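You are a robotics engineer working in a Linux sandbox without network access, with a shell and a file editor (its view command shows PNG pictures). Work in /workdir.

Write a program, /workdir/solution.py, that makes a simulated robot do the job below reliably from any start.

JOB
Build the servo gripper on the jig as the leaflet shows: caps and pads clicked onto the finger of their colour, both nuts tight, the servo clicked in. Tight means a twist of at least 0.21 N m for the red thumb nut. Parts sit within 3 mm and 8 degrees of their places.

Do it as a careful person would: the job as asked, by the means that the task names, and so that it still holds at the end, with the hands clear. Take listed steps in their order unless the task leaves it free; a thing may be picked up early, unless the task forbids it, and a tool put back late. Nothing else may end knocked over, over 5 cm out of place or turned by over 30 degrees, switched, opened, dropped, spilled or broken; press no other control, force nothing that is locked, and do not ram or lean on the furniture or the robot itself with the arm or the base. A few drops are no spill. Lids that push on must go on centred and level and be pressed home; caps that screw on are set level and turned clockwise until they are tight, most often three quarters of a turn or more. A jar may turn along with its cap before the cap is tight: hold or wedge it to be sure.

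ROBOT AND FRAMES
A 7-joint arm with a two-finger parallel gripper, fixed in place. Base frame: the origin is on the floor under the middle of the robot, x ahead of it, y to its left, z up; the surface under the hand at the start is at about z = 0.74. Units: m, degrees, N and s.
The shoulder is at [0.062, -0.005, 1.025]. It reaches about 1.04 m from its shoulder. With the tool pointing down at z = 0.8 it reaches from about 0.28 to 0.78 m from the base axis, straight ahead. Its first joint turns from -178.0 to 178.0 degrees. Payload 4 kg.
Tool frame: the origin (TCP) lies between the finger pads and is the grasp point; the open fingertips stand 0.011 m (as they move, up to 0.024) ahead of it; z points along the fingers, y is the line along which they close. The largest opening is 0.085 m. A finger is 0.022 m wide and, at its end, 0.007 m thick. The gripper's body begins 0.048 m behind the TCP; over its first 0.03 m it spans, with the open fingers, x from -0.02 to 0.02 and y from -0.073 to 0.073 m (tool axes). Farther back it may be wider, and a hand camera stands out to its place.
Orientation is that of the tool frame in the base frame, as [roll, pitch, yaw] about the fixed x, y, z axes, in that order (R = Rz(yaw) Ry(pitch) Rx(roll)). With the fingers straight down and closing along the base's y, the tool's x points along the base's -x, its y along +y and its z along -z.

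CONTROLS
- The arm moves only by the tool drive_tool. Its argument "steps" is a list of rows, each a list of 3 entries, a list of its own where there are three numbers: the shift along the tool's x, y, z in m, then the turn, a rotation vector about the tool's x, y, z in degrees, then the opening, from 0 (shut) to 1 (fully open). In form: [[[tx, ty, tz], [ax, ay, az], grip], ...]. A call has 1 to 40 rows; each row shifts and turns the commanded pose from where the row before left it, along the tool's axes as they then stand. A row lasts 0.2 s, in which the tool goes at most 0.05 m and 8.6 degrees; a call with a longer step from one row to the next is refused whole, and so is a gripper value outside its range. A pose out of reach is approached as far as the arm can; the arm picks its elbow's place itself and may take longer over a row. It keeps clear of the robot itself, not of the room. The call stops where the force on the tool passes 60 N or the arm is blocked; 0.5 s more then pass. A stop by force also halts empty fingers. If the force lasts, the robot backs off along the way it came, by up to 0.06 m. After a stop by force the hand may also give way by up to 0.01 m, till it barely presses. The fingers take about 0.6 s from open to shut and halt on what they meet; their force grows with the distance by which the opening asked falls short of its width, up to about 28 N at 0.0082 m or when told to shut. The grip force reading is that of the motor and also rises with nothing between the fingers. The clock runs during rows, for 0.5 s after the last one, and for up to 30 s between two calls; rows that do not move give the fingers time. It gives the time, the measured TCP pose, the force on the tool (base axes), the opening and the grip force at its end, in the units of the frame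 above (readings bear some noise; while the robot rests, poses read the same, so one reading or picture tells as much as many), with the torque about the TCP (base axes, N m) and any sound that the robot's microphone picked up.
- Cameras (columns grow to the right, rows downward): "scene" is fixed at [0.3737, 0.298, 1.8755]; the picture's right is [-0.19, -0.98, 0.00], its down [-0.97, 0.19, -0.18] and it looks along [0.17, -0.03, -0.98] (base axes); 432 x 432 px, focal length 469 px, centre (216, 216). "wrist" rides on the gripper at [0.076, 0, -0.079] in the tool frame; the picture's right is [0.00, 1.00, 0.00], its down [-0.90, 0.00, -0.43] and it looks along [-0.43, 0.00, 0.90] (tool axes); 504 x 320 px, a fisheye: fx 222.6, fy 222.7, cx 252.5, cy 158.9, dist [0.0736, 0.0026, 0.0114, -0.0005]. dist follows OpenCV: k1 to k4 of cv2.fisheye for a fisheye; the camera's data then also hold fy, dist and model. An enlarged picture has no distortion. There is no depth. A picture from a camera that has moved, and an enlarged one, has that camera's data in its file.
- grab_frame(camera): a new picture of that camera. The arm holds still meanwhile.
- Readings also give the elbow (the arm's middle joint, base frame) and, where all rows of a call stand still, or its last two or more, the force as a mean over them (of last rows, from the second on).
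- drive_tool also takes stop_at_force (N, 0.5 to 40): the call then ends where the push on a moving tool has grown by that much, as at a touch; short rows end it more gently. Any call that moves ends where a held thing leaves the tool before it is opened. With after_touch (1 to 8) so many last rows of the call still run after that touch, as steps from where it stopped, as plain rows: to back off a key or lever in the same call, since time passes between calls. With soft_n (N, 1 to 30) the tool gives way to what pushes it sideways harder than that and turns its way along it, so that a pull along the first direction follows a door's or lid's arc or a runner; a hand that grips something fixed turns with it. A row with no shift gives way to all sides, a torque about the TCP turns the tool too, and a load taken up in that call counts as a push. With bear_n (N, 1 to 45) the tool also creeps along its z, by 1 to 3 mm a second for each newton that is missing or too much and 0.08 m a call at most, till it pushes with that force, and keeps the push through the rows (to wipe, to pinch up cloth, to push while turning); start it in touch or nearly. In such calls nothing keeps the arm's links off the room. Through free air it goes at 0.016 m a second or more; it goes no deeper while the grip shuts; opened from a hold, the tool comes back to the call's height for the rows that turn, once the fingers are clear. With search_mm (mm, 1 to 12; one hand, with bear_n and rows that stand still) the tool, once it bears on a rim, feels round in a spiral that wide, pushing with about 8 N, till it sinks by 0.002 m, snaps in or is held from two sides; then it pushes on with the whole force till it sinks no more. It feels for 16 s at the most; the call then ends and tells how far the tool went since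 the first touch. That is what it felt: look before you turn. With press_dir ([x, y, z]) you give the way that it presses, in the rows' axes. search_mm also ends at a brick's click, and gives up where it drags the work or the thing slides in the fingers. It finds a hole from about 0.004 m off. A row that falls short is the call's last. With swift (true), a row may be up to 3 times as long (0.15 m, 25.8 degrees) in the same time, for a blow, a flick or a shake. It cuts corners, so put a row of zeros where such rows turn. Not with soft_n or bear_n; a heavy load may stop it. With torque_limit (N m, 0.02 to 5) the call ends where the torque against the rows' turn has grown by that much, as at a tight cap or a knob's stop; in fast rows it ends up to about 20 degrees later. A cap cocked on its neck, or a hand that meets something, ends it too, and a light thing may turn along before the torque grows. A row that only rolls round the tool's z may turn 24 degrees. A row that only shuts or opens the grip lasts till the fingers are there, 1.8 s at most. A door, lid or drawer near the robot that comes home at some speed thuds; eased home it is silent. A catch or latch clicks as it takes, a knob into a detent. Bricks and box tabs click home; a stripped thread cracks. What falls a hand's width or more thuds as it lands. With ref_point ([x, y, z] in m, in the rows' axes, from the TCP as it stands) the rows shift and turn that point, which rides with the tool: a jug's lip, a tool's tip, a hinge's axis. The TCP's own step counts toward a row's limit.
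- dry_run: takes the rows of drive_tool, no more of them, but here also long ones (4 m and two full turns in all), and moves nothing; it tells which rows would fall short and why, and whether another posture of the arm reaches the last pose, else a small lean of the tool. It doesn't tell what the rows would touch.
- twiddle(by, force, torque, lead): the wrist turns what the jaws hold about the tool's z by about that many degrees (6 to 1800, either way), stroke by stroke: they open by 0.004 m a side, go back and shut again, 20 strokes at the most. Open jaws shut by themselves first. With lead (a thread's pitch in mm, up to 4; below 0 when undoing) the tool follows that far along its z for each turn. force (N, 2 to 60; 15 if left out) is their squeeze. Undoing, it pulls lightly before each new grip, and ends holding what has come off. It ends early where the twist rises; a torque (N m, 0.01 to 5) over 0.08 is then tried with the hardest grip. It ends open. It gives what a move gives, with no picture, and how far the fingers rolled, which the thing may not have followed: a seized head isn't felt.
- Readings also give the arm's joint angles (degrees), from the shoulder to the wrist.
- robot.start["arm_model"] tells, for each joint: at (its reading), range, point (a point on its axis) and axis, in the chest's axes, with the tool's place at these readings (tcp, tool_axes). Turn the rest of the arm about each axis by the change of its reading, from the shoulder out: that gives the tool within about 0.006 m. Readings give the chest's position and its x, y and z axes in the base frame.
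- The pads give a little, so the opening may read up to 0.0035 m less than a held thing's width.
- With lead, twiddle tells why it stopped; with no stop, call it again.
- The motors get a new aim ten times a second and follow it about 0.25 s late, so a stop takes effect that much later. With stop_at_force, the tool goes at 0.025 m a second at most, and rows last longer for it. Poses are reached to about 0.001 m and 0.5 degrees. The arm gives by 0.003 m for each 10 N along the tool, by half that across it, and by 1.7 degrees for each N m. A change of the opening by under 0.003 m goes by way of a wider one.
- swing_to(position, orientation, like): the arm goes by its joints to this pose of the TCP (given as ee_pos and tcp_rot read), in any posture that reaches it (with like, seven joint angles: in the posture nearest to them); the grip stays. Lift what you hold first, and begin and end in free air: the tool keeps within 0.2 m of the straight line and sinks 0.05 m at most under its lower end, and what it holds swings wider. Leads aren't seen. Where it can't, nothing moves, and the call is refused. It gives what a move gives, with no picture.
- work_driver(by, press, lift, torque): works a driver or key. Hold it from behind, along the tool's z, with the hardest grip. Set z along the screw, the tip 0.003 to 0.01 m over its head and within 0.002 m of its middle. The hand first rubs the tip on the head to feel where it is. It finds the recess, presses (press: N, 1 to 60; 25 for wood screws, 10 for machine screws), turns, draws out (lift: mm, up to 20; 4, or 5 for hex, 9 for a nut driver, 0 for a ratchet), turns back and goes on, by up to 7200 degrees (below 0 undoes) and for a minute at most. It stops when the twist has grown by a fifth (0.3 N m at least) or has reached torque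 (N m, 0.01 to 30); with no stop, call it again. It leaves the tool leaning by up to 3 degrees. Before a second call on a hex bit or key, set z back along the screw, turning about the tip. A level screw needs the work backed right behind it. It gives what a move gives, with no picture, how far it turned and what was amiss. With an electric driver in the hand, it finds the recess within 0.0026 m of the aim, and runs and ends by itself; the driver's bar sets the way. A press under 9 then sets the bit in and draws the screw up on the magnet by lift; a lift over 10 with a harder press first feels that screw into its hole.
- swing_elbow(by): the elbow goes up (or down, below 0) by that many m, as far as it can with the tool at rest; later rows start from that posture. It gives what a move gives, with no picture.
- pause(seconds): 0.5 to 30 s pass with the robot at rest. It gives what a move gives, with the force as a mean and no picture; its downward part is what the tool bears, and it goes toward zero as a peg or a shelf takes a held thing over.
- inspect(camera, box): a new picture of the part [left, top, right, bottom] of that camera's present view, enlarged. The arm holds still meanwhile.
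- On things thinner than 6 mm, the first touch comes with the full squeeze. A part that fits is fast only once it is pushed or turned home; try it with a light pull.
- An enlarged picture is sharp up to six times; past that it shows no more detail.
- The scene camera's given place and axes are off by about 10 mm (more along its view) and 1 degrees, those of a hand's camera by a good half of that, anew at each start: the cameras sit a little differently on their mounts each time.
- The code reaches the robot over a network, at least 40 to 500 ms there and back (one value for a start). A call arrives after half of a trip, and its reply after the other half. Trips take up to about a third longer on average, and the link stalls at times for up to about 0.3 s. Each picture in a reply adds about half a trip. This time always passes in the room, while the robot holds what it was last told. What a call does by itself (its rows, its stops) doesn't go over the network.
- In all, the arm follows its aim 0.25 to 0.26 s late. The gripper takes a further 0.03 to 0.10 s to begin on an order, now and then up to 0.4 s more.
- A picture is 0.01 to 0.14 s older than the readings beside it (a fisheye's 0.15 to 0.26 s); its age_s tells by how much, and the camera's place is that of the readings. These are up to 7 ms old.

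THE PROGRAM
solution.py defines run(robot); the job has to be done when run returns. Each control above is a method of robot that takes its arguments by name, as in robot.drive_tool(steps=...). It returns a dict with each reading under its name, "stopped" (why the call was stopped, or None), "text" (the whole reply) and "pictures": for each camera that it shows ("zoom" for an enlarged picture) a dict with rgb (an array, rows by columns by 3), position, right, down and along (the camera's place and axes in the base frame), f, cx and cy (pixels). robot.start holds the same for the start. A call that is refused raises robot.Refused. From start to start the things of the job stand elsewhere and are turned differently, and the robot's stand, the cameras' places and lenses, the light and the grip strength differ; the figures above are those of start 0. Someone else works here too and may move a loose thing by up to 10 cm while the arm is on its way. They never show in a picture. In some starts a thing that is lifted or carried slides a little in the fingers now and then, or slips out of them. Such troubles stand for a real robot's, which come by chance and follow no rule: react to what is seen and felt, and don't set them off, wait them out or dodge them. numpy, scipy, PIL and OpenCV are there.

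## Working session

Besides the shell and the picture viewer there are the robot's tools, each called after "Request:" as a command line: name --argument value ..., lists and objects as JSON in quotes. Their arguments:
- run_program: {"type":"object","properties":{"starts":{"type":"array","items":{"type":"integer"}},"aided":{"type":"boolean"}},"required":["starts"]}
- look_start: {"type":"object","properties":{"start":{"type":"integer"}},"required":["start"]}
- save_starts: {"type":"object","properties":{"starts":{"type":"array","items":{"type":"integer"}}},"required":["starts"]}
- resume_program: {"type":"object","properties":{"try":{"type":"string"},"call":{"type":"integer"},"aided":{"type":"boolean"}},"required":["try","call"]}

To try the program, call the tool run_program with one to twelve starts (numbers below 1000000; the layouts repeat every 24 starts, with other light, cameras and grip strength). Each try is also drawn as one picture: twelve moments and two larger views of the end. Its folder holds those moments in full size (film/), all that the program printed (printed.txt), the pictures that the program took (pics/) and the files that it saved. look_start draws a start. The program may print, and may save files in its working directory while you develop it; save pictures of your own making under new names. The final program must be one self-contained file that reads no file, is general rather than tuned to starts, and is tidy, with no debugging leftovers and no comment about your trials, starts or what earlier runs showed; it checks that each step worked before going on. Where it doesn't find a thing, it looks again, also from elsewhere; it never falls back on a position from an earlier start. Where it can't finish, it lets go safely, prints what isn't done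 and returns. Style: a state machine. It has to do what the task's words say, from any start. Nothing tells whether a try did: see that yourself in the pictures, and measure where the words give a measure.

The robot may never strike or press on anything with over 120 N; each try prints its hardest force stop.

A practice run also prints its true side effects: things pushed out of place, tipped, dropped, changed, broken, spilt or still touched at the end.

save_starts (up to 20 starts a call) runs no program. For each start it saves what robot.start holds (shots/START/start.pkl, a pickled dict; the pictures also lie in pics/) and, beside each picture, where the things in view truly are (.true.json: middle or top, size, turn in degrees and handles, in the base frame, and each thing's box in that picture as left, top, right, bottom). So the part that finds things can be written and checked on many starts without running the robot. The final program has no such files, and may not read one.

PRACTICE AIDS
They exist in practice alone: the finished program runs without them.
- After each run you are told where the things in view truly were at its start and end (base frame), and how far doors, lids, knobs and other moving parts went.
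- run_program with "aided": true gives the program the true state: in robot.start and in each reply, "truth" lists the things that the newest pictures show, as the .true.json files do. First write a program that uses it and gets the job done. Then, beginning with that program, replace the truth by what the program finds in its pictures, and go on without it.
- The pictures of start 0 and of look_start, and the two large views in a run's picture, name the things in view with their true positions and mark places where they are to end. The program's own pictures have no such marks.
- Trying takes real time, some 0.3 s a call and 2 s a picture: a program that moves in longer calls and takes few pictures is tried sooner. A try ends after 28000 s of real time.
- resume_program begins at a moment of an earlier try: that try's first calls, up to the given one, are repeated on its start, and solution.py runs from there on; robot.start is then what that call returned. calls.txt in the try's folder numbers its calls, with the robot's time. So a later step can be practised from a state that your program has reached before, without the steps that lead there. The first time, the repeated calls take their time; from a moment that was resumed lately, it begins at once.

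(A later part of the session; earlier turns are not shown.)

```bash
cd /workdir && ls && wc -l src/*.py dev/*.py && cat build.sh && cat dev/opt.py && cat src/a_base.py src/b_parts.py
```

```text
build.sh
dev
mont.py
pics
runs
shots
solution.py
src
start0
tmp
   150 src/a_base.py
   177 src/b_parts.py
   185 src/c_arm.py
   149 src/d_cam.py
   111 src/e_jig.py
   282 src/f_see.py
    87 src/g_bench.py
   201 src/h_plan.py
   339 src/i_build.py
    35 dev/bundle.py
    49 dev/collect.py
     9 dev/ed.py
    51 dev/fitjig.py
    31 dev/geo.py
    23 dev/lib.py
     1 dev/opt.py
    10 dev/pics.py
    61 dev/ringfit.py
    15 dev/show.py
    26 dev/t1.py
    34 dev/t2.py
   100 dev/trace.py
    91 dev/xlib.py
  2217 total
#!/bin/bash
# usage: build.sh [extra files appended after the sources]
cd /workdir; cat src/[a-z]_*.py "$@" > solution.py; python3 -c "import ast;ast.parse(open('solution.py').read())"
STATES='find_jig calibrate survey search unwind choose approach pick park carry_over align insert feel_round click press screw tighten release check finish lost recover give_up'.split()
"""Builds the servo gripper on its jig.

The hand camera finds the jig and is calibrated on the jig's printed outlines. Each part is then
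found by its colour and shape, gripped, measured in the fingers, lowered onto its pins under force
control and checked in place. A state machine (class Builder) leads through these steps.

Lengths are in mm and angles in degrees; poses are 4 x 4 matrices. The jig's frame lies on the jig's
top, under the middle of the palm, with x toward the orange finger and y toward the fingertips.
"""
from dataclasses import dataclass, field

import cv2
import numpy as np
from scipy import ndimage
from scipy.optimize import least_squares
from scipy.spatial import cKDTree
from scipy.spatial.transform import Rotation

TABLE_Z = 740.0


# ---------------------------------------------------------------- geometry

def frame(position=(0, 0, 0), rotation=np.eye(3)):
    pose = np.eye(4)
    pose[:3, :3], pose[:3, 3] = rotation, position
    return pose


def turn(*vector):
    return Rotation.from_rotvec(np.array(vector, float), degrees=True).as_matrix()


def turn_of(rotation):
    return Rotation.from_matrix(rotation[:3, :3]).as_rotvec(degrees=True)


def flat(x, y, z, yaw=0.0):
    return frame((x, y, z), turn(0, 0, yaw))


def nudge(step):
    """The pose of a shift and a rotation vector, given as six numbers."""
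    return frame(step[:3], turn(*step[3:6]))


def raised(pose, height):
    return flat(0, 0, height) @ pose


def inverse(pose):
    return frame(-pose[:3, :3].T @ pose[:3, 3], pose[:3, :3].T)


def carry(pose, points):
    return np.asarray(points, float) @ pose[:3, :3].T + pose[:3, 3]


def wrap(angle, period=360.0):
    return (angle + period / 2) % period - period / 2


def heading(vector):
    return np.degrees(np.arctan2(vector[1], vector[0]))


def direction(angle):
    return np.stack([np.cos(np.radians(angle)), np.sin(np.radians(angle))], -1)


def yaw_of(pose):
    return heading(pose[:2, 0])


def tilt_of(pose):
    return np.degrees(np.arccos(np.clip(abs(pose[2, 2]), 0, 1)))


def apart(a, b):
    """The distance between two poses, seen from above."""
    return np.linalg.norm(a[:2, 3] - b[:2, 3])


def at_height(points, z):
    return np.c_[points, np.full(len(points), float(z))]


def pointing_down(yaw, lean=0.0):
    """Tool axes with the camera toward yaw; a lean tips the fingers that way too."""
    return turn(0, 0, yaw) @ np.diag([1.0, -1.0, -1.0]) @ turn(0, lean, 0)


def tool_yaw(pose):
    return heading(pose[:2, 1]) + 90


def arc(centre, radius, start, end, step=10):
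    count = int(np.ceil(abs(end - start) / step)) + 1
    return np.asarray(centre, float) + radius * direction(np.linspace(start, end, count))


def circle(centre, radius):
    return arc(centre, radius, 0, 360)[:-1]


def box(centre, half_x, half_y, radius=0.0):
    corners = [(1, 1), (-1, 1), (-1, -1), (1, -1)]
    if radius == 0:
        return np.array(corners) * (half_x, half_y) + np.asarray(centre, float)
    inner = np.array(corners) * (half_x - radius, half_y - radius) + centre
    return np.vstack([arc(c, radius, 90 * i, 90 * i + 90) for i, c in enumerate(inner)])


def band(spine, radius):
    """The outline, counter-clockwise, of all that lies within radius of a polyline."""
    outline = []
    for line in (np.array(spine, float), np.array(spine, float)[::-1]):
        sides = [heading(b - a) - 90 for a, b in zip(line, line[1:])]
        for joint, before, after in zip(line[1:], sides, sides[1:]):
            bend = wrap(after - before)
            if bend > 0:
                outline.append(arc(joint, radius, before, before + bend))
            else:
                outline.append([joint + radius / np.cos(np.radians(bend / 2)) * direction(before + bend / 2)])
        outline.append(arc(line[-1], radius, sides[-1], sides[-1] + 180))
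    return np.vstack(outline)


def mirrored(outline):
    return (np.asarray(outline, float) * (-1, 1))[::-1]


def lattice(*ranges):
    return np.stack(np.meshgrid(*ranges, indexing="ij"), -1).reshape(-1, len(ranges)).astype(float)


def rim(outline, spacing, shift=0.0):
    """Evenly spaced points round an outline."""
    loop = np.vstack([outline, outline[:1]])
    length = np.r_[0, np.cumsum(np.linalg.norm(np.diff(loop, axis=0), axis=1))]
    places = np.linspace(0, length[-1], max(8, int(length[-1] / spacing)), endpoint=False) + spacing / 2 + shift
    return np.stack([np.interp(places % length[-1], length, loop[:, k]) for k in (0, 1)], 1)


def along(outline, z, spacing):
    """Points round a counter-clockwise outline and their outward normals, corners left out."""
    chord = rim(outline, spacing, 0.5) - rim(outline, spacing, -0.5)
    span = np.linalg.norm(chord, axis=1)
    normals = np.c_[chord[:, 1], -chord[:, 0]] / span[:, None]
    return at_height(rim(outline, spacing), z)[span > 0.985], at_height(normals, 0)[span > 0.985]


# ---------------------------------------------------------------- the parts and their places

@dataclass
class Solid:
    """An upright prism. colour: None where it is that of the part, "" for bare metal."""
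    outline: np.ndarray
    low: float
    high: float
    colour: str = None


@dataclass
class Hold:
    """A way to grip a part: where, across which direction (None: any), how wide, and the fingertips' height."""
    point: tuple
    across: float
    width: float
    height: float
    cost: float = 0.0
    builds: bool = True


@dataclass(eq=False)
class Kind:
    """A sort of part, standing on z = 0. rims: outline and height of further edges. period: its symmetry in degrees."""
    name: str
    colour: str
    solids: list
    holds: list
    rims: list = field(default_factory=list)
    period: float = 360.0

    def __post_init__(self):
        self.height = max(solid.high for solid in self.solids)
        self.outline = self.solids[0].outline
        self.middle = np.r_[(self.outline.min(0) + self.outline.max(0)) / 2, 0]
        self.radius = np.linalg.norm(self.outline - self.middle[:2], axis=1).max()
        self.relief = np.zeros((2 * int(4 * self.radius + 8),) * 2, np.float32)
        for solid in self.solids:
            cv2.fillPoly(self.relief, [self.cells(solid.outline)], solid.high)
        inner = lattice(*[np.arange(-self.radius, self.radius, 5)] * 2) + self.middle[:2]
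        tops = np.vstack([np.c_[inner, self.top(inner)]]
                         + [at_height(rim(s.outline, 2), s.high) for s in self.solids])
        self.cloud = tops[tops[:, 2] > 0]

    def cells(self, points):
        cells = np.rint(4 * (points[..., :2] - self.middle[:2]) + len(self.relief) / 2)
        return np.clip(cells, 0, len(self.relief) - 1).astype(np.int32)

    def top(self, points):
        """The part's height at these points of its own frame; 0 beside it."""
        cells = self.cells(points)
        return self.relief[cells[..., 1], cells[..., 0]]

    def corners(self, margin=0.0):
        low, high = self.outline.min(0) - margin, self.outline.max(0) + margin
        return np.array([(x, y, z) for x in (low[0], high[0]) for y in (low[1], high[1]) for z in (0, self.height)])


@dataclass
class Step:
    """A part and its place in the frame of what it sits on. lead: how far it slides on. fit: how it is fixed."""
    kind: Kind
    place: np.ndarray
    lead: float
    on: str = "jig"
    fit: str = "loose"


JIG_HEIGHT = 8.0
JIG_PLATE = box((0, 30), 105, 135)
JIG_PINS = [(0, 25), (-15, -60), (79.3, 47.5), (-79.3, 47.5), (62.3, 96.5), (-62.3, 96.5)]
FINGER_ORIGIN = np.array([79.3, 22.5])
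FINGER_SPINE = np.array([(0, 0), (0, 50), (-34, 98), (-34, 124)], float)
PINION_AXIS = (7.66, -35.7)
POCKET = (7.66, -24.7)
STUDS = [(0, 80), (0, -80)]


def teeth(angles, flank):
    """The outline of gear teeth; flank holds pairs of radius and half width, from the root out."""
    tooth = np.array([(r, -w) for r, w in flank] + [(r, w) for r, w in flank[::-1]])
    return np.vstack([tooth @ turn(0, 0, angle)[:2, :2].T for angle in angles])


def holes(centres, radius, z):
    return [(circle(centre, radius), z) for centre in centres]


def pin(centre, radius, top, collar=None):
    """A steel pin that stands on a part 10 mm thick."""
    collars = [Solid(circle(centre, collar), 10, 10.5, "white")] if collar else []
    return collars + [Solid(circle(centre, radius), 10, top, "")]


def finger(colour, side):
    flip = np.array([side, 1])
    spine = FINGER_SPINE * flip
    slant = heading(spine[2] - spine[1])
    solids = [Solid(band(spine, 10), 0, 10), Solid(box(flip * (-34, 116), 3, 9), 10, 25)]
    solids += pin(spine[0], 4, 28, 7) + pin(spine[1], 4, 28, 7)
    holds = [Hold(spine[1] + way * direction(slant), slant + 90, 20, 1.5, cost)
             for way, cost in ((17, 0), (28, 2), (40, 5))]
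    holds += [Hold((0, way), 0, 20, 1.5, cost) for way, cost in ((33, 1), (18, 5))]
    holds += [Hold(spine[1], None, 8, 12.5, 10, False)]
    return Kind(colour + " finger", colour, solids, holds, holes([(0, 25), (-17 * side, 74)], 3.7, 10))


def gear_arm(colour, way, angles):
    end = 65 * direction(way)
    rim = teeth(angles, [(16.7, 1.85), (20, 1.45), (22, 0.55)])
    outline = np.vstack([arc(end, 9, way - 90, way + 90), arc((0, 0), 16.8, way + 32.4, angles[0] - 6.5), rim,
                         arc((0, 0), 16.8, angles[-1] + 6.5, way + 360 - 32.4)])
    holds = [Hold(reach * direction(way), way + 90, 18, 1.5, cost) for reach, cost in ((32, 0), (42, 2), (52, 6))]
    holds += [Hold((0, 0), way + 90 + off, 43, 1.5, 10, False) for off in (-30, 0, 30)]
    return Kind(colour + " gear arm", colour, [Solid(outline, 0, 10)], holds, holes([(0, 0), end], 4.8, 10))


def cap(colour):
    return Kind(colour + " cap", colour, [Solid(circle((0, 0), 8), 0.8, 12.2)], [Hold((0, 0), None, 16, 2.5)],
                period=0)


def pad(colour):
    return Kind(colour + " pad", colour, [Solid(box((0, 0), 8, 14), 0, 17.4), Solid(box((0, 0), 7.4, 13.4), 19.8, 20.8)],
                [Hold((0, 0), 0, 16, 5), Hold((0, 0), 0, 16, 11.5, 4), Hold((0, 0), 90, 28, 5, 5)], period=180)


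PLATE = box((0, 0), 28, 93, 8)
PALM = Kind("palm", "black",
            [Solid(PLATE, 0, 10)] + pin(PINION_AXIS, 3, 28, 6) + pin(STUDS[0], 3, 38) + pin(STUDS[1], 3, 38)
            + [solid for x in (-20.4, 20.4) for y in (-5, 45) for solid in pin((x, y), 4, 21.5, 7)],
            [Hold((0, y), 0, 56, 1.5, abs(y) / 6) for y in (0, -18, 18, -32, 32)]
            + [Hold((0, -5), 0, 48.8, 12, 10, False)], holes(JIG_PINS[:2], 3.9, 10))
LINK = Kind("link", "white", [Solid(band([(-32.5, 0), (32.5, 0)], 9), 0, 10)],
            [Hold((x, 0), 90, 18, 1.5, abs(x) / 5) for x in (0, -12, 12, -22, 22)],
            holes([(-32.5, 0), (32.5, 0)], 4.8, 10), 180)
PINION = Kind("pinion", "brass",
              [Solid(teeth(85.5 + 36 * np.arange(10), [(9.2, 1.8), (11.7, 1.6), (14.5, 0.6)]), 0, 10),
               Solid(circle((0, 0), 7), 10, 19)], [Hold((0, 0), None, 14, 11.5)], holes([(0, 0)], 4, 19), 36)
SPACER = Kind("spacer", "white", [Solid(circle((0, 0), 7.9), 0.3, 12, "")], [Hold((0, 0), None, 16, 2.5)],
              holes([(0, 0)], 4.2, 12), 0)
COVER = Kind("cover", "blue",
             [Solid(PLATE, 0, 8), Solid(box(POCKET, 17.5, 26.5), 8, 14), Solid(box(POCKET, 14.5, 23.5)[::-1], 8, 8)],
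             [Hold((0, y), 0, 56, 1.2, abs(y + 3) / 6) for y in (-3, -20, 14, -35, 30)]
             + [Hold(POCKET, 90, 53, 9, 10, False)], holes(STUDS, 3.9, 8) + holes([PINION_AXIS], 8.4, 8))
FLUTES = np.tile([14, 14, 12.75, 12.75], 12)[:, None] * direction(7.5 * np.arange(48) - 3.75)
NUT = Kind("thumb nut", "red", [Solid(FLUTES, 3.3, 16)], [Hold((0, 0), None, 27.5, 6.5)], holes([(0, 0)], 4, 16), 30)
SERVO = Kind("servo", "black", [Solid(box((0, 0), 14, 23, 2), 1, 35), Solid(circle((0, -11), 10.5), 35, 39, "white")],
             [Hold((0, 0), 0, 28, 15), Hold((0, 0), 90, 46, 15, 4)],
             [(box((0, 0), 14.15, 23.15, 2), z) for z in (15.5, 23.5)])
FINGERS = {"green": finger("green", -1), "orange": finger("orange", 1)}
GEAR_ARMS = {"green": gear_arm("green", 155, 236.25 + 22.5 * np.arange(9)),
             "orange": gear_arm("orange", 25, 112.5 + 22.5 * np.arange(10))}
CAPS = {colour: cap(colour) for colour in FINGERS}
PADS = {colour: pad(colour) for colour in FINGERS}
KINDS = [PALM, COVER, *FINGERS.values(), *GEAR_ARMS.values(), LINK, SERVO, NUT, PINION, *PADS.values(),
         *CAPS.values(), SPACER]
JIG = Kind("jig", "white", [Solid(JIG_PLATE, 0, JIG_HEIGHT)]
           + [Solid(circle(place, 3), JIG_HEIGHT, JIG_HEIGHT + 8, "") for place in JIG_PINS], [])

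SIDES = {"green": -1, "orange": 1}
LEAFLET = [
    Step(PALM, flat(0, 0, 0), 8),
    *[Step(FINGERS[c], flat(79.3 * s, 22.5, 0), 8) for c, s in SIDES.items()],
    *[Step(GEAR_ARMS[c], flat(20.4 * s, -5, 10.5), 17.5, "palm") for c, s in SIDES.items()],
    Step(PINION, flat(*PINION_AXIS, 10.5), 17.5, "palm"),
    *[Step(LINK, flat(49.85 * s, 58.75, 10.5, 25 * s), 17.5, "palm") for s in SIDES.values()],
    *[Step(PADS[c], flat(-34 * s, 116, 10), 15, c + " finger", "click") for c, s in SIDES.items()],
    *[Step(CAPS[c], flat(0, y, 20.5), 7.5, c + " finger", "click") for c in SIDES for y in (0, 50)],
    *[Step(SPACER, flat(*stud, 10), 28, "palm") for stud in STUDS],
    Step(COVER, flat(0, 0, 22), 16, "palm"),
    *[Step(NUT, flat(*stud, 30), 8, "palm", "screw") for stud in STUDS],
    Step(SERVO, flat(*POCKET, 8), 6, "cover", "click"),
]
```

```bash
cd /workdir && cat src/c_arm.py src/d_cam.py src/e_jig.py
```

```text
# ---------------------------------------------------------------- the arm

FULL_OPENING = 85.0


class Trouble(Exception):
    """A step can't go on as planned."""


class Dropped(Trouble):
    """The held part has left the fingers."""


def tip_depth(gap):
    """How far the fingertips stand ahead of the TCP at this opening."""
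    return 24.3 - 57 * (1 - np.sqrt(1 - ((gap / 2 - 6) / 57) ** 2))


class Kinematics:
    """The arm's joints, to tell beforehand which poses are in easy reach."""

    def __init__(self, start):
        model = start["arm_model"]
        chest = frame(1000 * np.array(start["chest position"]), np.array(start["chest axes"]).T)
        self.zero = np.array(model["at"])
        self.limits = np.array(model["range"])
        self.points = carry(chest, 1000 * np.array(model["point"]))
        self.axes = np.array(model["axis"]) @ chest[:3, :3].T
        self.axes /= np.linalg.norm(self.axes, axis=1)[:, None]
        self.tool = chest @ frame(1000 * np.array(model["tcp"]), np.array(model["tool_axes"]).T)
        self.shoulder = np.r_[self.points[0, :2], self.points[1, 2]]
        self.hand_length = np.linalg.norm(self.tool[:3, 3] - self.points[5])
        upper, fore = np.linalg.norm(np.diff(self.points[[1, 3, 5]], axis=0), axis=1)
        self.span = [np.sqrt(upper ** 2 + fore ** 2 + 2 * upper * fore * np.cos(np.radians(bend)))
                     for bend in (self.limits[3, 1] - 8, self.limits[3, 0] + 20)]

    def azimuth(self, position):
        return heading(position[:2] - self.shoulder[:2])

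    def radius(self, position):
        return np.linalg.norm(position[:2] - self.shoulder[:2])

    def twist(self, pose):
        """How far the camera's side of the hand is turned from facing outward."""
        return wrap(tool_yaw(pose) - self.azimuth(pose[:3, 3]))

    def in_span(self, pose):
        wrist = pose[:3, 3] - self.hand_length * pose[:3, 2]
        return self.span[0] < np.linalg.norm(wrist - self.shoulder) < self.span[1]

    def forward(self, angles):
        pose, points, axes = np.eye(4), [], []
        turns = Rotation.from_rotvec(self.axes * (angles - self.zero)[:, None], degrees=True).as_matrix()
        for point, axis, rotation in zip(self.points, self.axes, turns):
            points.append(carry(pose, point))
            axes.append(pose[:3, :3] @ axis)
            pose = pose @ frame(point - rotation @ point, rotation)
        return pose @ self.tool, np.array(points), np.array(axes)

    def posture(self, pose):
        """Joint angles with the elbow up that reach the pose, or None."""
        if not self.in_span(pose):
            return None
        low, high = self.limits[:, 0] + 5, self.limits[:, 1] - 5
        angles = np.clip([self.azimuth(pose[:3, 3]), 45, 0, 70, 0, 60, self.twist(pose)], low, high)
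        for _ in range(40):
            reached, points, axes = self.forward(angles)
            error = np.r_[pose[:3, 3] - reached[:3, 3], 300 * np.radians(turn_of(pose @ inverse(reached)))]
            if np.linalg.norm(error) < 1:
                return angles
            jacobian = np.r_[np.cross(axes, reached[:3, 3] - points).T, 300 * axes.T]
            step = np.degrees(jacobian.T @ np.linalg.solve(jacobian @ jacobian.T + 100 * np.eye(6), error))
            angles = np.clip(angles + step * min(1, 20 / np.abs(step).max()), low, high)
        return None


class Arm:
    """Moves the tool to poses of the base frame. aim is the pose last commanded, pose the measured one."""

    def __init__(self, robot):
        self.robot = robot
        self.model = Kinematics(robot.start)
        self.opening, self.loaded, self.heard = FULL_OPENING, False, ""
        self.note(robot.start)
        self.aim = self.pose

    def note(self, reply):
        rotation = Rotation.from_euler("xyz", reply["tcp_rot"], degrees=True).as_matrix()
        self.pose = frame(1000 * np.array(reply["ee_pos"]), rotation)
        self.force, self.torque = np.array(reply["ft_force"]), np.array(reply["torque"])
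        self.gap = 1000 * reply["finger_gap"]
        self.joints = np.array(reply["joint angles"])
        self.heard += "".join(line for line in reply["text"].splitlines() if line.startswith("heard"))
        if self.loaded and (self.gap < 3 or "left the tool" in reply["text"]):
            self.loaded, self.aim = False, self.pose
            raise Dropped("the part left the fingers")
        return reply

    @property
    def twist(self):
        return self.joints[6] + wrap(self.model.twist(self.aim) - self.joints[6])

    @property
    def wound_up(self):
        return abs(self.joints[2]) > 45 or abs(self.joints[4]) > 80 or self.joints[5] < 0

    def call(self, control, **arguments):
        """Runs a control that moves the tool by itself."""
        reply = self.note(getattr(self.robot, control)(**arguments))
        self.aim = self.pose
        return reply

    def rest(self, seconds=0.5):
        self.note(self.robot.pause(seconds=seconds))

    def swing(self, pose):
        """Goes through free air to the pose, in a posture with the elbow up."""
        posture = self.model.posture(pose)
        if posture is None:
            return False
        angles = Rotation.from_matrix(pose[:3, :3]).as_euler("xyz", degrees=True)
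        try:
            reply = self.call("swing_to", position=(pose[:3, 3] / 1000).tolist(), orientation=angles.tolist(),
                              like=posture.tolist())
        except self.robot.Refused:
            return False
        if reply["stopped"] or np.linalg.norm(self.pose[:3, 3] - pose[:3, 3]) > 3:
            return False
        self.aim = pose
        return True

    def line(self, start, goal, step=40.0, angle=8.0, ease=0):
        """Poses from start to goal; the hand turns the way that keeps its last joint in range."""
        twist = self.twist + wrap(self.model.twist(start) - self.twist)
        end = twist + wrap(self.model.twist(goal) - twist)
        if abs(end) > 195 and abs(end - twist) > 20:
            end = wrap(end)
        spin = end - twist + wrap(self.model.azimuth(goal[:3, 3]) - self.model.azimuth(start[:3, 3]))
        bend = turn_of(start[:3, :3].T @ turn(0, 0, -spin) @ goal[:3, :3])
        shift = goal[:3, 3] - start[:3, 3]
        rows = max(np.linalg.norm(shift) / step, np.hypot(spin, 1.2 * np.linalg.norm(bend)) / angle, 1e-3)
        slowing = 0.5 ** np.arange(1, ease + 1)
        speeds = np.r_[np.ones(int(np.ceil(max(0, rows - slowing.sum())))), slowing]
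        return [frame(start[:3, 3] + s * shift, turn(0, 0, s * spin) @ start[:3, :3] @ turn(*s * bend))
                for s in np.cumsum(speeds) / speeds.sum()]

    def follow(self, poses, **options):
        """Runs through the poses, one a row. Returns why the arm stopped, or None."""
        for first in range(0, len(poses), 40):
            part = [self.aim] + poses[first:first + 40]
            steps = [inverse(a) @ b for a, b in zip(part, part[1:])]
            rows = [[(s[:3, 3] / 1000).tolist(), turn_of(s).tolist(), self.opening / FULL_OPENING] for s in steps]
            reply = self.note(self.robot.drive_tool(steps=rows, **options))
            stopped = reply["stopped"] or ("out of reach" if "out of reach" in reply["text"] else None)
            self.aim = self.pose if stopped or "bear_n" in options else part[-1]
            if stopped:
                return stopped
        return None

    def move(self, goal, step=40.0, ease=2, **options):
        return self.follow(self.line(self.aim, goal, step, ease=ease), **options)

    def feel(self, goal, force, step=3.0):
        """Goes slowly toward the goal and stops at a touch."""
        return self.move(goal, step, 0, stop_at_force=force)

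    def trim(self, goal, tolerance):
        """In free air near the goal: takes out what the measured pose still lacks."""
        for gain in (0.7, 0.5, 0.5, 0.4):
            lack = inverse(self.pose) @ goal
            shift, angles = lack[:3, 3], turn_of(lack)
            if max(np.linalg.norm(shift * (1, 1, 0.5)), 1.5 * np.linalg.norm(angles)) < tolerance:
                return
            self.aim = goal @ inverse(nudge(gain * np.r_[shift, angles]))
            self.move(goal, 1.5, 0)

    def roll(self, angle, sink=0.0, rate=23.0, **options):
        """Turns the tool about its own axis, clockwise seen from behind, while it sinks along it."""
        shares = np.linspace(0, 1, 1 + int(np.ceil(abs(angle) / rate)))[1:]
        return self.follow([self.aim @ flat(0, 0, share * sink, share * angle) for share in shares], **options)

    def grip(self, opening):
        self.opening, self.loaded = float(np.clip(opening, 0, FULL_OPENING)), False
        return self.follow([self.aim])

# ---------------------------------------------------------------- the hand camera

def given_pose(picture):
    axes = np.array([picture["right"], picture["down"], picture["along"]]).T
    return frame(1000 * np.array(picture["position"]), Rotation.from_matrix(axes).as_matrix())


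def hand_hulls(gap):
    """Convex point sets, in the tool's frame, that enclose the fingers and the hand's body."""
    tip, half = tip_depth(gap), gap / 2
    pad = [(x, y, z) for x in (-11, 11) for y, z in ((half, tip), (half + 7, tip), (half + 8, tip - 16),
                                                     (half, tip - 38), (half + 20, tip - 38))]
    links = [(x, y, z) for x in (-20, 20) for y, z in ((half, tip - 40), (half + 32, tip - 40),
                                                       (5, -50), (74, -50), (5, -70), (74, -70))]
    body = [(x, y, z) for x in (-38, 38) for y in (-45, 45) for z in (-50, -70)]
    return [np.array(points, float) * (1, side, 1) for points in (pad, links) for side in (1, -1)] + [np.array(body)]


class View:
    """An enlarged picture, with the camera's corrected pose and that of the tool."""

    def __init__(self, picture, camera):
        self.rgb = np.asarray(picture["rgb"], np.float32)
        self.level = np.log(self.rgb + 20)
        self.shape = self.rgb.shape[:2]
        self.hands = {}
        self.given = given_pose(picture)
        self.given_focal = picture["f"]
        self.centre = np.array([picture["cx"], picture["cy"]]) - 0.5
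        self.tool = self.given @ inverse(camera.mount)
        self.gap = camera.arm.gap
        self.correct(camera.error)

    def correct(self, error):
        self.pose = self.given @ nudge(error)
        self.eye = self.pose[:3, 3]
        self.focal = self.given_focal * (1 + error[6] / 100)

    def project(self, points):
        local = (np.asarray(points, float) - self.eye) @ self.pose[:3, :3]
        return local[..., :2] / np.maximum(local[..., 2:], 1) * self.focal + self.centre

    def ground(self, pixels, z):
        """Where the rays of these pixels meet the height z."""
        pixels = np.atleast_2d(pixels)
        rays = at_height((pixels - self.centre) / self.focal, 1) @ self.pose[:3, :3].T
        return self.eye + rays * ((z - self.eye[2]) / np.minimum(rays[:, 2], -0.05))[:, None]

    def scale(self, point):
        """Pixels per mm at a point."""
        return self.focal / max(1, (point - self.eye) @ self.pose[:3, 2])

    def holds(self, pixels, margin=0):
        return ((pixels >= margin) & (pixels <= np.array(self.shape[::-1]) - 1 - margin)).all(-1)

    def sample(self, image, pixels, outside=0):
        pixels = np.asarray(pixels, np.float32)
        return cv2.remap(image, pixels[..., 0], pixels[..., 1], cv2.INTER_LINEAR, borderValue=[outside] * 3)

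    def pick(self, mask, pixels):
        """The mask at these pixels; False outside the picture."""
        column, row = np.clip(np.rint(pixels), 0, np.array(self.shape[::-1]) - 1).astype(int).T
        return mask[row, column] & self.holds(pixels)

    def paint(self, hulls, grow=0):
        """The mask of some convex point sets."""
        mask = np.zeros(self.shape, np.uint8)
        for points in hulls:
            pixels = np.clip(np.rint(self.project(points)), -20000, 20000).astype(np.int32)
            cv2.fillConvexPoly(mask, cv2.convexHull(pixels), 1)
        return grown(mask, grow)

    def hand(self, grow=0):
        if grow not in self.hands:
            self.hands[grow] = self.paint([carry(self.tool, hull) for hull in hand_hulls(self.gap)], grow)
        return self.hands[grow]

    def profiles(self, image, points, normals, reach):
        """Image values across the edges through the points, every half pixel up to reach on either side."""
        pixels = self.project(points)
        ways = self.project(points + 0.1 * normals[:, 1]) - pixels
        ways /= np.linalg.norm(ways, axis=1)[:, None] + 1e-9
        across = np.c_[ways[:, 1], -ways[:, 0]]
        across *= np.where(((self.project(points + 0.1 * normals[:, 0]) - pixels) * across).sum(1) < 0, -1, 1)[:, None]
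        offsets = np.arange(-round(2 * reach), round(2 * reach) + 1) / 2
        grid = pixels[:, None] + offsets[:, None] * across[:, None]
        values = sum(self.sample(image, grid + side * ways[:, None]) for side in (-1, 0, 1)) / 3
        return pixels, across, offsets, values, self.holds(grid, 1).all(1)


def grown(mask, pixels):
    size = 2 * int(round(abs(pixels))) + 1
    kernel = cv2.getStructuringElement(cv2.MORPH_ELLIPSE, (size, size))
    return (cv2.dilate if pixels > 0 else cv2.erode)(mask.astype(np.uint8), kernel) > 0


def peaks(strength, offsets, weights=1.0):
    """For each profile: the offset of its best peak, and that peak's strength (0 if there is none)."""
    middle = strength[:, 1:-1]
    tops = np.where((middle >= strength[:, :-2]) & (middle > strength[:, 2:]), middle, 0)
    best = np.argmax(tops * (weights * np.ones_like(strength))[:, 1:-1], 1)
    rows = np.arange(len(best))
    a, b, c = (strength[rows, best + k] for k in range(3))
    return offsets[best + 1] + np.clip(0.25 * (a - c) / (a - 2 * b + c - 1e-9), -0.5, 0.5), tops[rows, best]


class Camera:
    """The hand camera. error: its true pose against the given one, and its focal error in per cent."""

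    def __init__(self, robot, arm):
        self.robot, self.arm = robot, arm
        self.lens = robot.start["pictures"]["wrist"]
        self.mounts = [inverse(arm.pose) @ given_pose(self.lens)]
        self.mount = self.mounts[0]
        self.error = np.zeros(7)

    def average_mount(self, view):
        self.mounts.append(inverse(self.arm.pose) @ view.given)
        rotation = Rotation.from_matrix([m[:3, :3] for m in self.mounts[1:]]).mean().as_matrix()
        self.mount = frame(np.mean([m[:3, 3] for m in self.mounts[1:]], 0), rotation)

    def enlarge(self, corners):
        reply = self.robot.inspect(camera="wrist", box=[int(c) for c in corners])
        return View(reply["pictures"]["zoom"], self)

    def wide(self, half_width):
        """A picture of what lies clear of the fingers."""
        middle = self.lens["cx"]
        return self.enlarge([middle - half_width, 0, middle + half_width, self.lens["cy"] + 45])

    def look(self, points):
        """A picture that takes in the points."""
        local = carry(inverse(self.arm.pose @ self.mount @ nudge(self.error)), points)
        radius = np.linalg.norm(local[:, :2], axis=1) + 1e-9
        angle = np.arctan2(radius, local[:, 2])
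        bent = angle * (1 + sum(k * angle ** (2 * i + 2) for i, k in enumerate(self.lens["dist"])))
        pixels = local[:, :2] * (self.lens["f"] * bent / radius)[:, None] + (self.lens["cx"], self.lens["cy"])
        size = np.array(self.lens["rgb"].shape[1::-1])
        middle = np.clip((pixels.min(0) + pixels.max(0)) / 2, 40, size - 40)
        half = np.clip(np.abs(pixels - middle).max(0), 40, 190)
        return self.enlarge(np.r_[np.maximum(middle - half, 0), np.minimum(middle + half, size)])

    def pose_to_see(self, point, distance, yaw, lean=0.0, slant=20.0):
        """The tool pose that has the point at a distance from the camera, slant degrees off the tool's axis."""
        rotation = pointing_down(yaw, lean)
        ray = np.array([-np.sin(np.radians(slant)), 0, np.cos(np.radians(slant))])
        return frame(point - rotation @ (distance * ray + self.mount[:3, 3]), rotation)


# ---------------------------------------------------------------- the jig and the camera's calibration

def greenness(rgb):
    level = np.log(rgb + 6)
    return level[..., 1] - (level[..., 0] + level[..., 2]) / 2


def jig_lines(spacing=5.0):
    finger = band(FINGER_SPINE + FINGER_ORIGIN, 12)
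    lines = [along(outline, 0, spacing) for outline in (box((0, 0), 30, 95, 10), finger, mirrored(finger))]
    points, normals = (np.vstack(part) for part in zip(*lines))
    return points, np.stack([normals, np.cross((0, 0, 1), normals)], 1)


def jig_guesses(view):
    """Poses of pale patches that have the jig's size and the green table around them, the best first."""
    cell, size = 5.0, 240
    middle = view.ground(np.array(view.shape) / 2, TABLE_Z)[0, :2]
    places = (np.stack(np.meshgrid(np.arange(size), np.arange(size)), -1) - size / 2) * cell + middle
    pixels = view.project(np.dstack([places, np.full((size, size), TABLE_Z + JIG_HEIGHT)]))
    colours = view.sample(cv2.GaussianBlur(view.rgb, (0, 0), 1), pixels)
    seen = (view.holds(pixels) & (view.sample(view.hand(12).astype(np.float32), pixels) < 0.5)).astype(np.float32)
    green = np.clip(greenness(colours), -0.1, 0.2) * seen
    outline = JIG_PLATE - JIG_PLATE.mean(0)
    scores, yaws = [], np.arange(0, 180, 4)
    for yaw in yaws:
        plate = np.zeros((85, 85), np.uint8)
        cv2.fillConvexPoly(plate, np.rint(outline @ turn(0, 0, yaw)[:2, :2].T / cell + 42).astype(np.int32), 1)
        means = []
        for zone in (grown(plate, -1) & ~grown(plate, -6), grown(plate, 6) & ~grown(plate, 1), grown(plate, -6)):
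            kernel = zone.astype(np.float32) / zone.sum()
            share = cv2.filter2D(seen, -1, kernel, borderType=cv2.BORDER_CONSTANT)
            mean = cv2.filter2D(green, -1, kernel, borderType=cv2.BORDER_CONSTANT) / np.maximum(share, 0.5)
            means.append(np.where(share > 0.5, mean, np.nan))
        scores.append(np.nan_to_num(means[1] - np.maximum(means[0], means[2]), nan=-1))
    best, turned = np.max(scores, 0), yaws[np.argmax(scores, 0)]
    guesses = []
    while best.max() > 0.03 and len(guesses) < 4:
        spot = np.unravel_index(best.argmax(), best.shape)
        guesses.append(flat(*places[spot], TABLE_Z + JIG_HEIGHT, turned[spot]))
        best[np.linalg.norm(places - places[spot], axis=2) < 120] = -1
    return guesses


def line_strength(view):
    level = np.log(view.rgb.min(2) + 10)
    ridge = cv2.morphologyEx(cv2.GaussianBlur(level, (0, 0), 0.7), cv2.MORPH_BLACKHAT, np.ones((7, 7), np.uint8))
    return np.clip(ridge, 0, 0.12) * ~view.hand(8)


def match_jig(view, guess, reach=24, angle=8):
    """The pose near the guess at which the printed outlines match the picture best."""
    points, _ = jig_lines(8.0)
    strength = cv2.GaussianBlur(line_strength(view).astype(np.float32), (0, 0), 1.2 * view.scale(guess[:3, 3]))
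    shifts = np.array([(x, y, 0) for x in range(-reach, reach + 1, 2) for y in range(-reach, reach + 1, 2)])
    best = (-1, guess)
    for yaw in range(-angle, angle + 1):
        pose = guess @ flat(0, 0, 0, yaw)
        scores = np.sqrt(view.sample(strength, view.project(carry(pose, points) + shifts[:, None])) + 1e-4).mean(1)
        if scores.max() > best[0]:
            best = (scores.max(), flat(*shifts[scores.argmax()]) @ pose)
    return best


def find_lines(view, pose, reach):
    """The printed lines near where the pose has them: model points, their pixels and the pixels' normals."""
    points, normals = jig_lines()
    scale = view.scale(pose[:3, 3])
    pixels, across, offsets, values, inside = view.profiles(
        np.log(view.rgb.sum(2) + 30), carry(pose, points), normals @ pose[:3, :3].T, reach * scale + 5)
    width = 2 * max(1.2, 0.6 * scale)
    ridge = ndimage.gaussian_filter1d(values, width, axis=1, order=2, mode="nearest", truncate=6) * width ** 2
    offset, strength = peaks(ridge[:, 8:-8], offsets[8:-8])
    inside &= ~view.pick(view.hand(10), pixels)
    good = inside & (strength > max(0.004, 0.25 * np.median(strength[inside]) if inside.any() else 0))
    return points[good], (pixels + offset[:, None] * across)[good], across[good], inside.sum()


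def line_misses(view, pose, lines):
    points, pixels, across, _ = lines
    return ((view.project(carry(pose, points)) - pixels) * across).sum(1) / view.scale(pose[:3, 3])


def trace_jig(view, guess):
    """Follows the printed lines in one picture, whatever the camera's error. None if they aren't there."""
    pose = match_jig(view, guess)[1]
    for reach in (5, 3, 1.5, 1.5):
        lines = find_lines(view, pose, reach)
        if len(lines[0]) < 60:
            return None
        fit = least_squares(lambda x: np.r_[line_misses(view, pose @ nudge(x), lines), 0.02 * x], np.zeros(6),
                            loss="cauchy", f_scale=reach / 4)
        pose = pose @ nudge(fit.x)
    close = np.abs(line_misses(view, pose, lines)) < 0.5
    return (pose, lines) if close.sum() > 0.7 * lines[3] else None


def calibrate(views, traces, jig):
    """The camera's error and the jig's pose that fit the lines of all views, and the median miss."""
    def misses(x):
        pose = jig @ flat(*x[7:])
        for view in views:
            view.correct(x[:7])
        lines = [line_misses(view, pose, trace) for view, trace in zip(views, traces)]
        return np.concatenate(lines + [0.03 * x[:3], 0.3 * x[3:6], 1.0 * x[6:7], [0.3 * (pose[2, 3] - jig[2, 3])]])

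    fit = least_squares(misses, np.zeros(11), loss="soft_l1", f_scale=0.5)
    fit = least_squares(misses, fit.x, loss="cauchy", f_scale=0.25)
    return fit.x[:7], jig @ flat(*fit.x[7:]), np.median(np.abs(misses(fit.x)))
```

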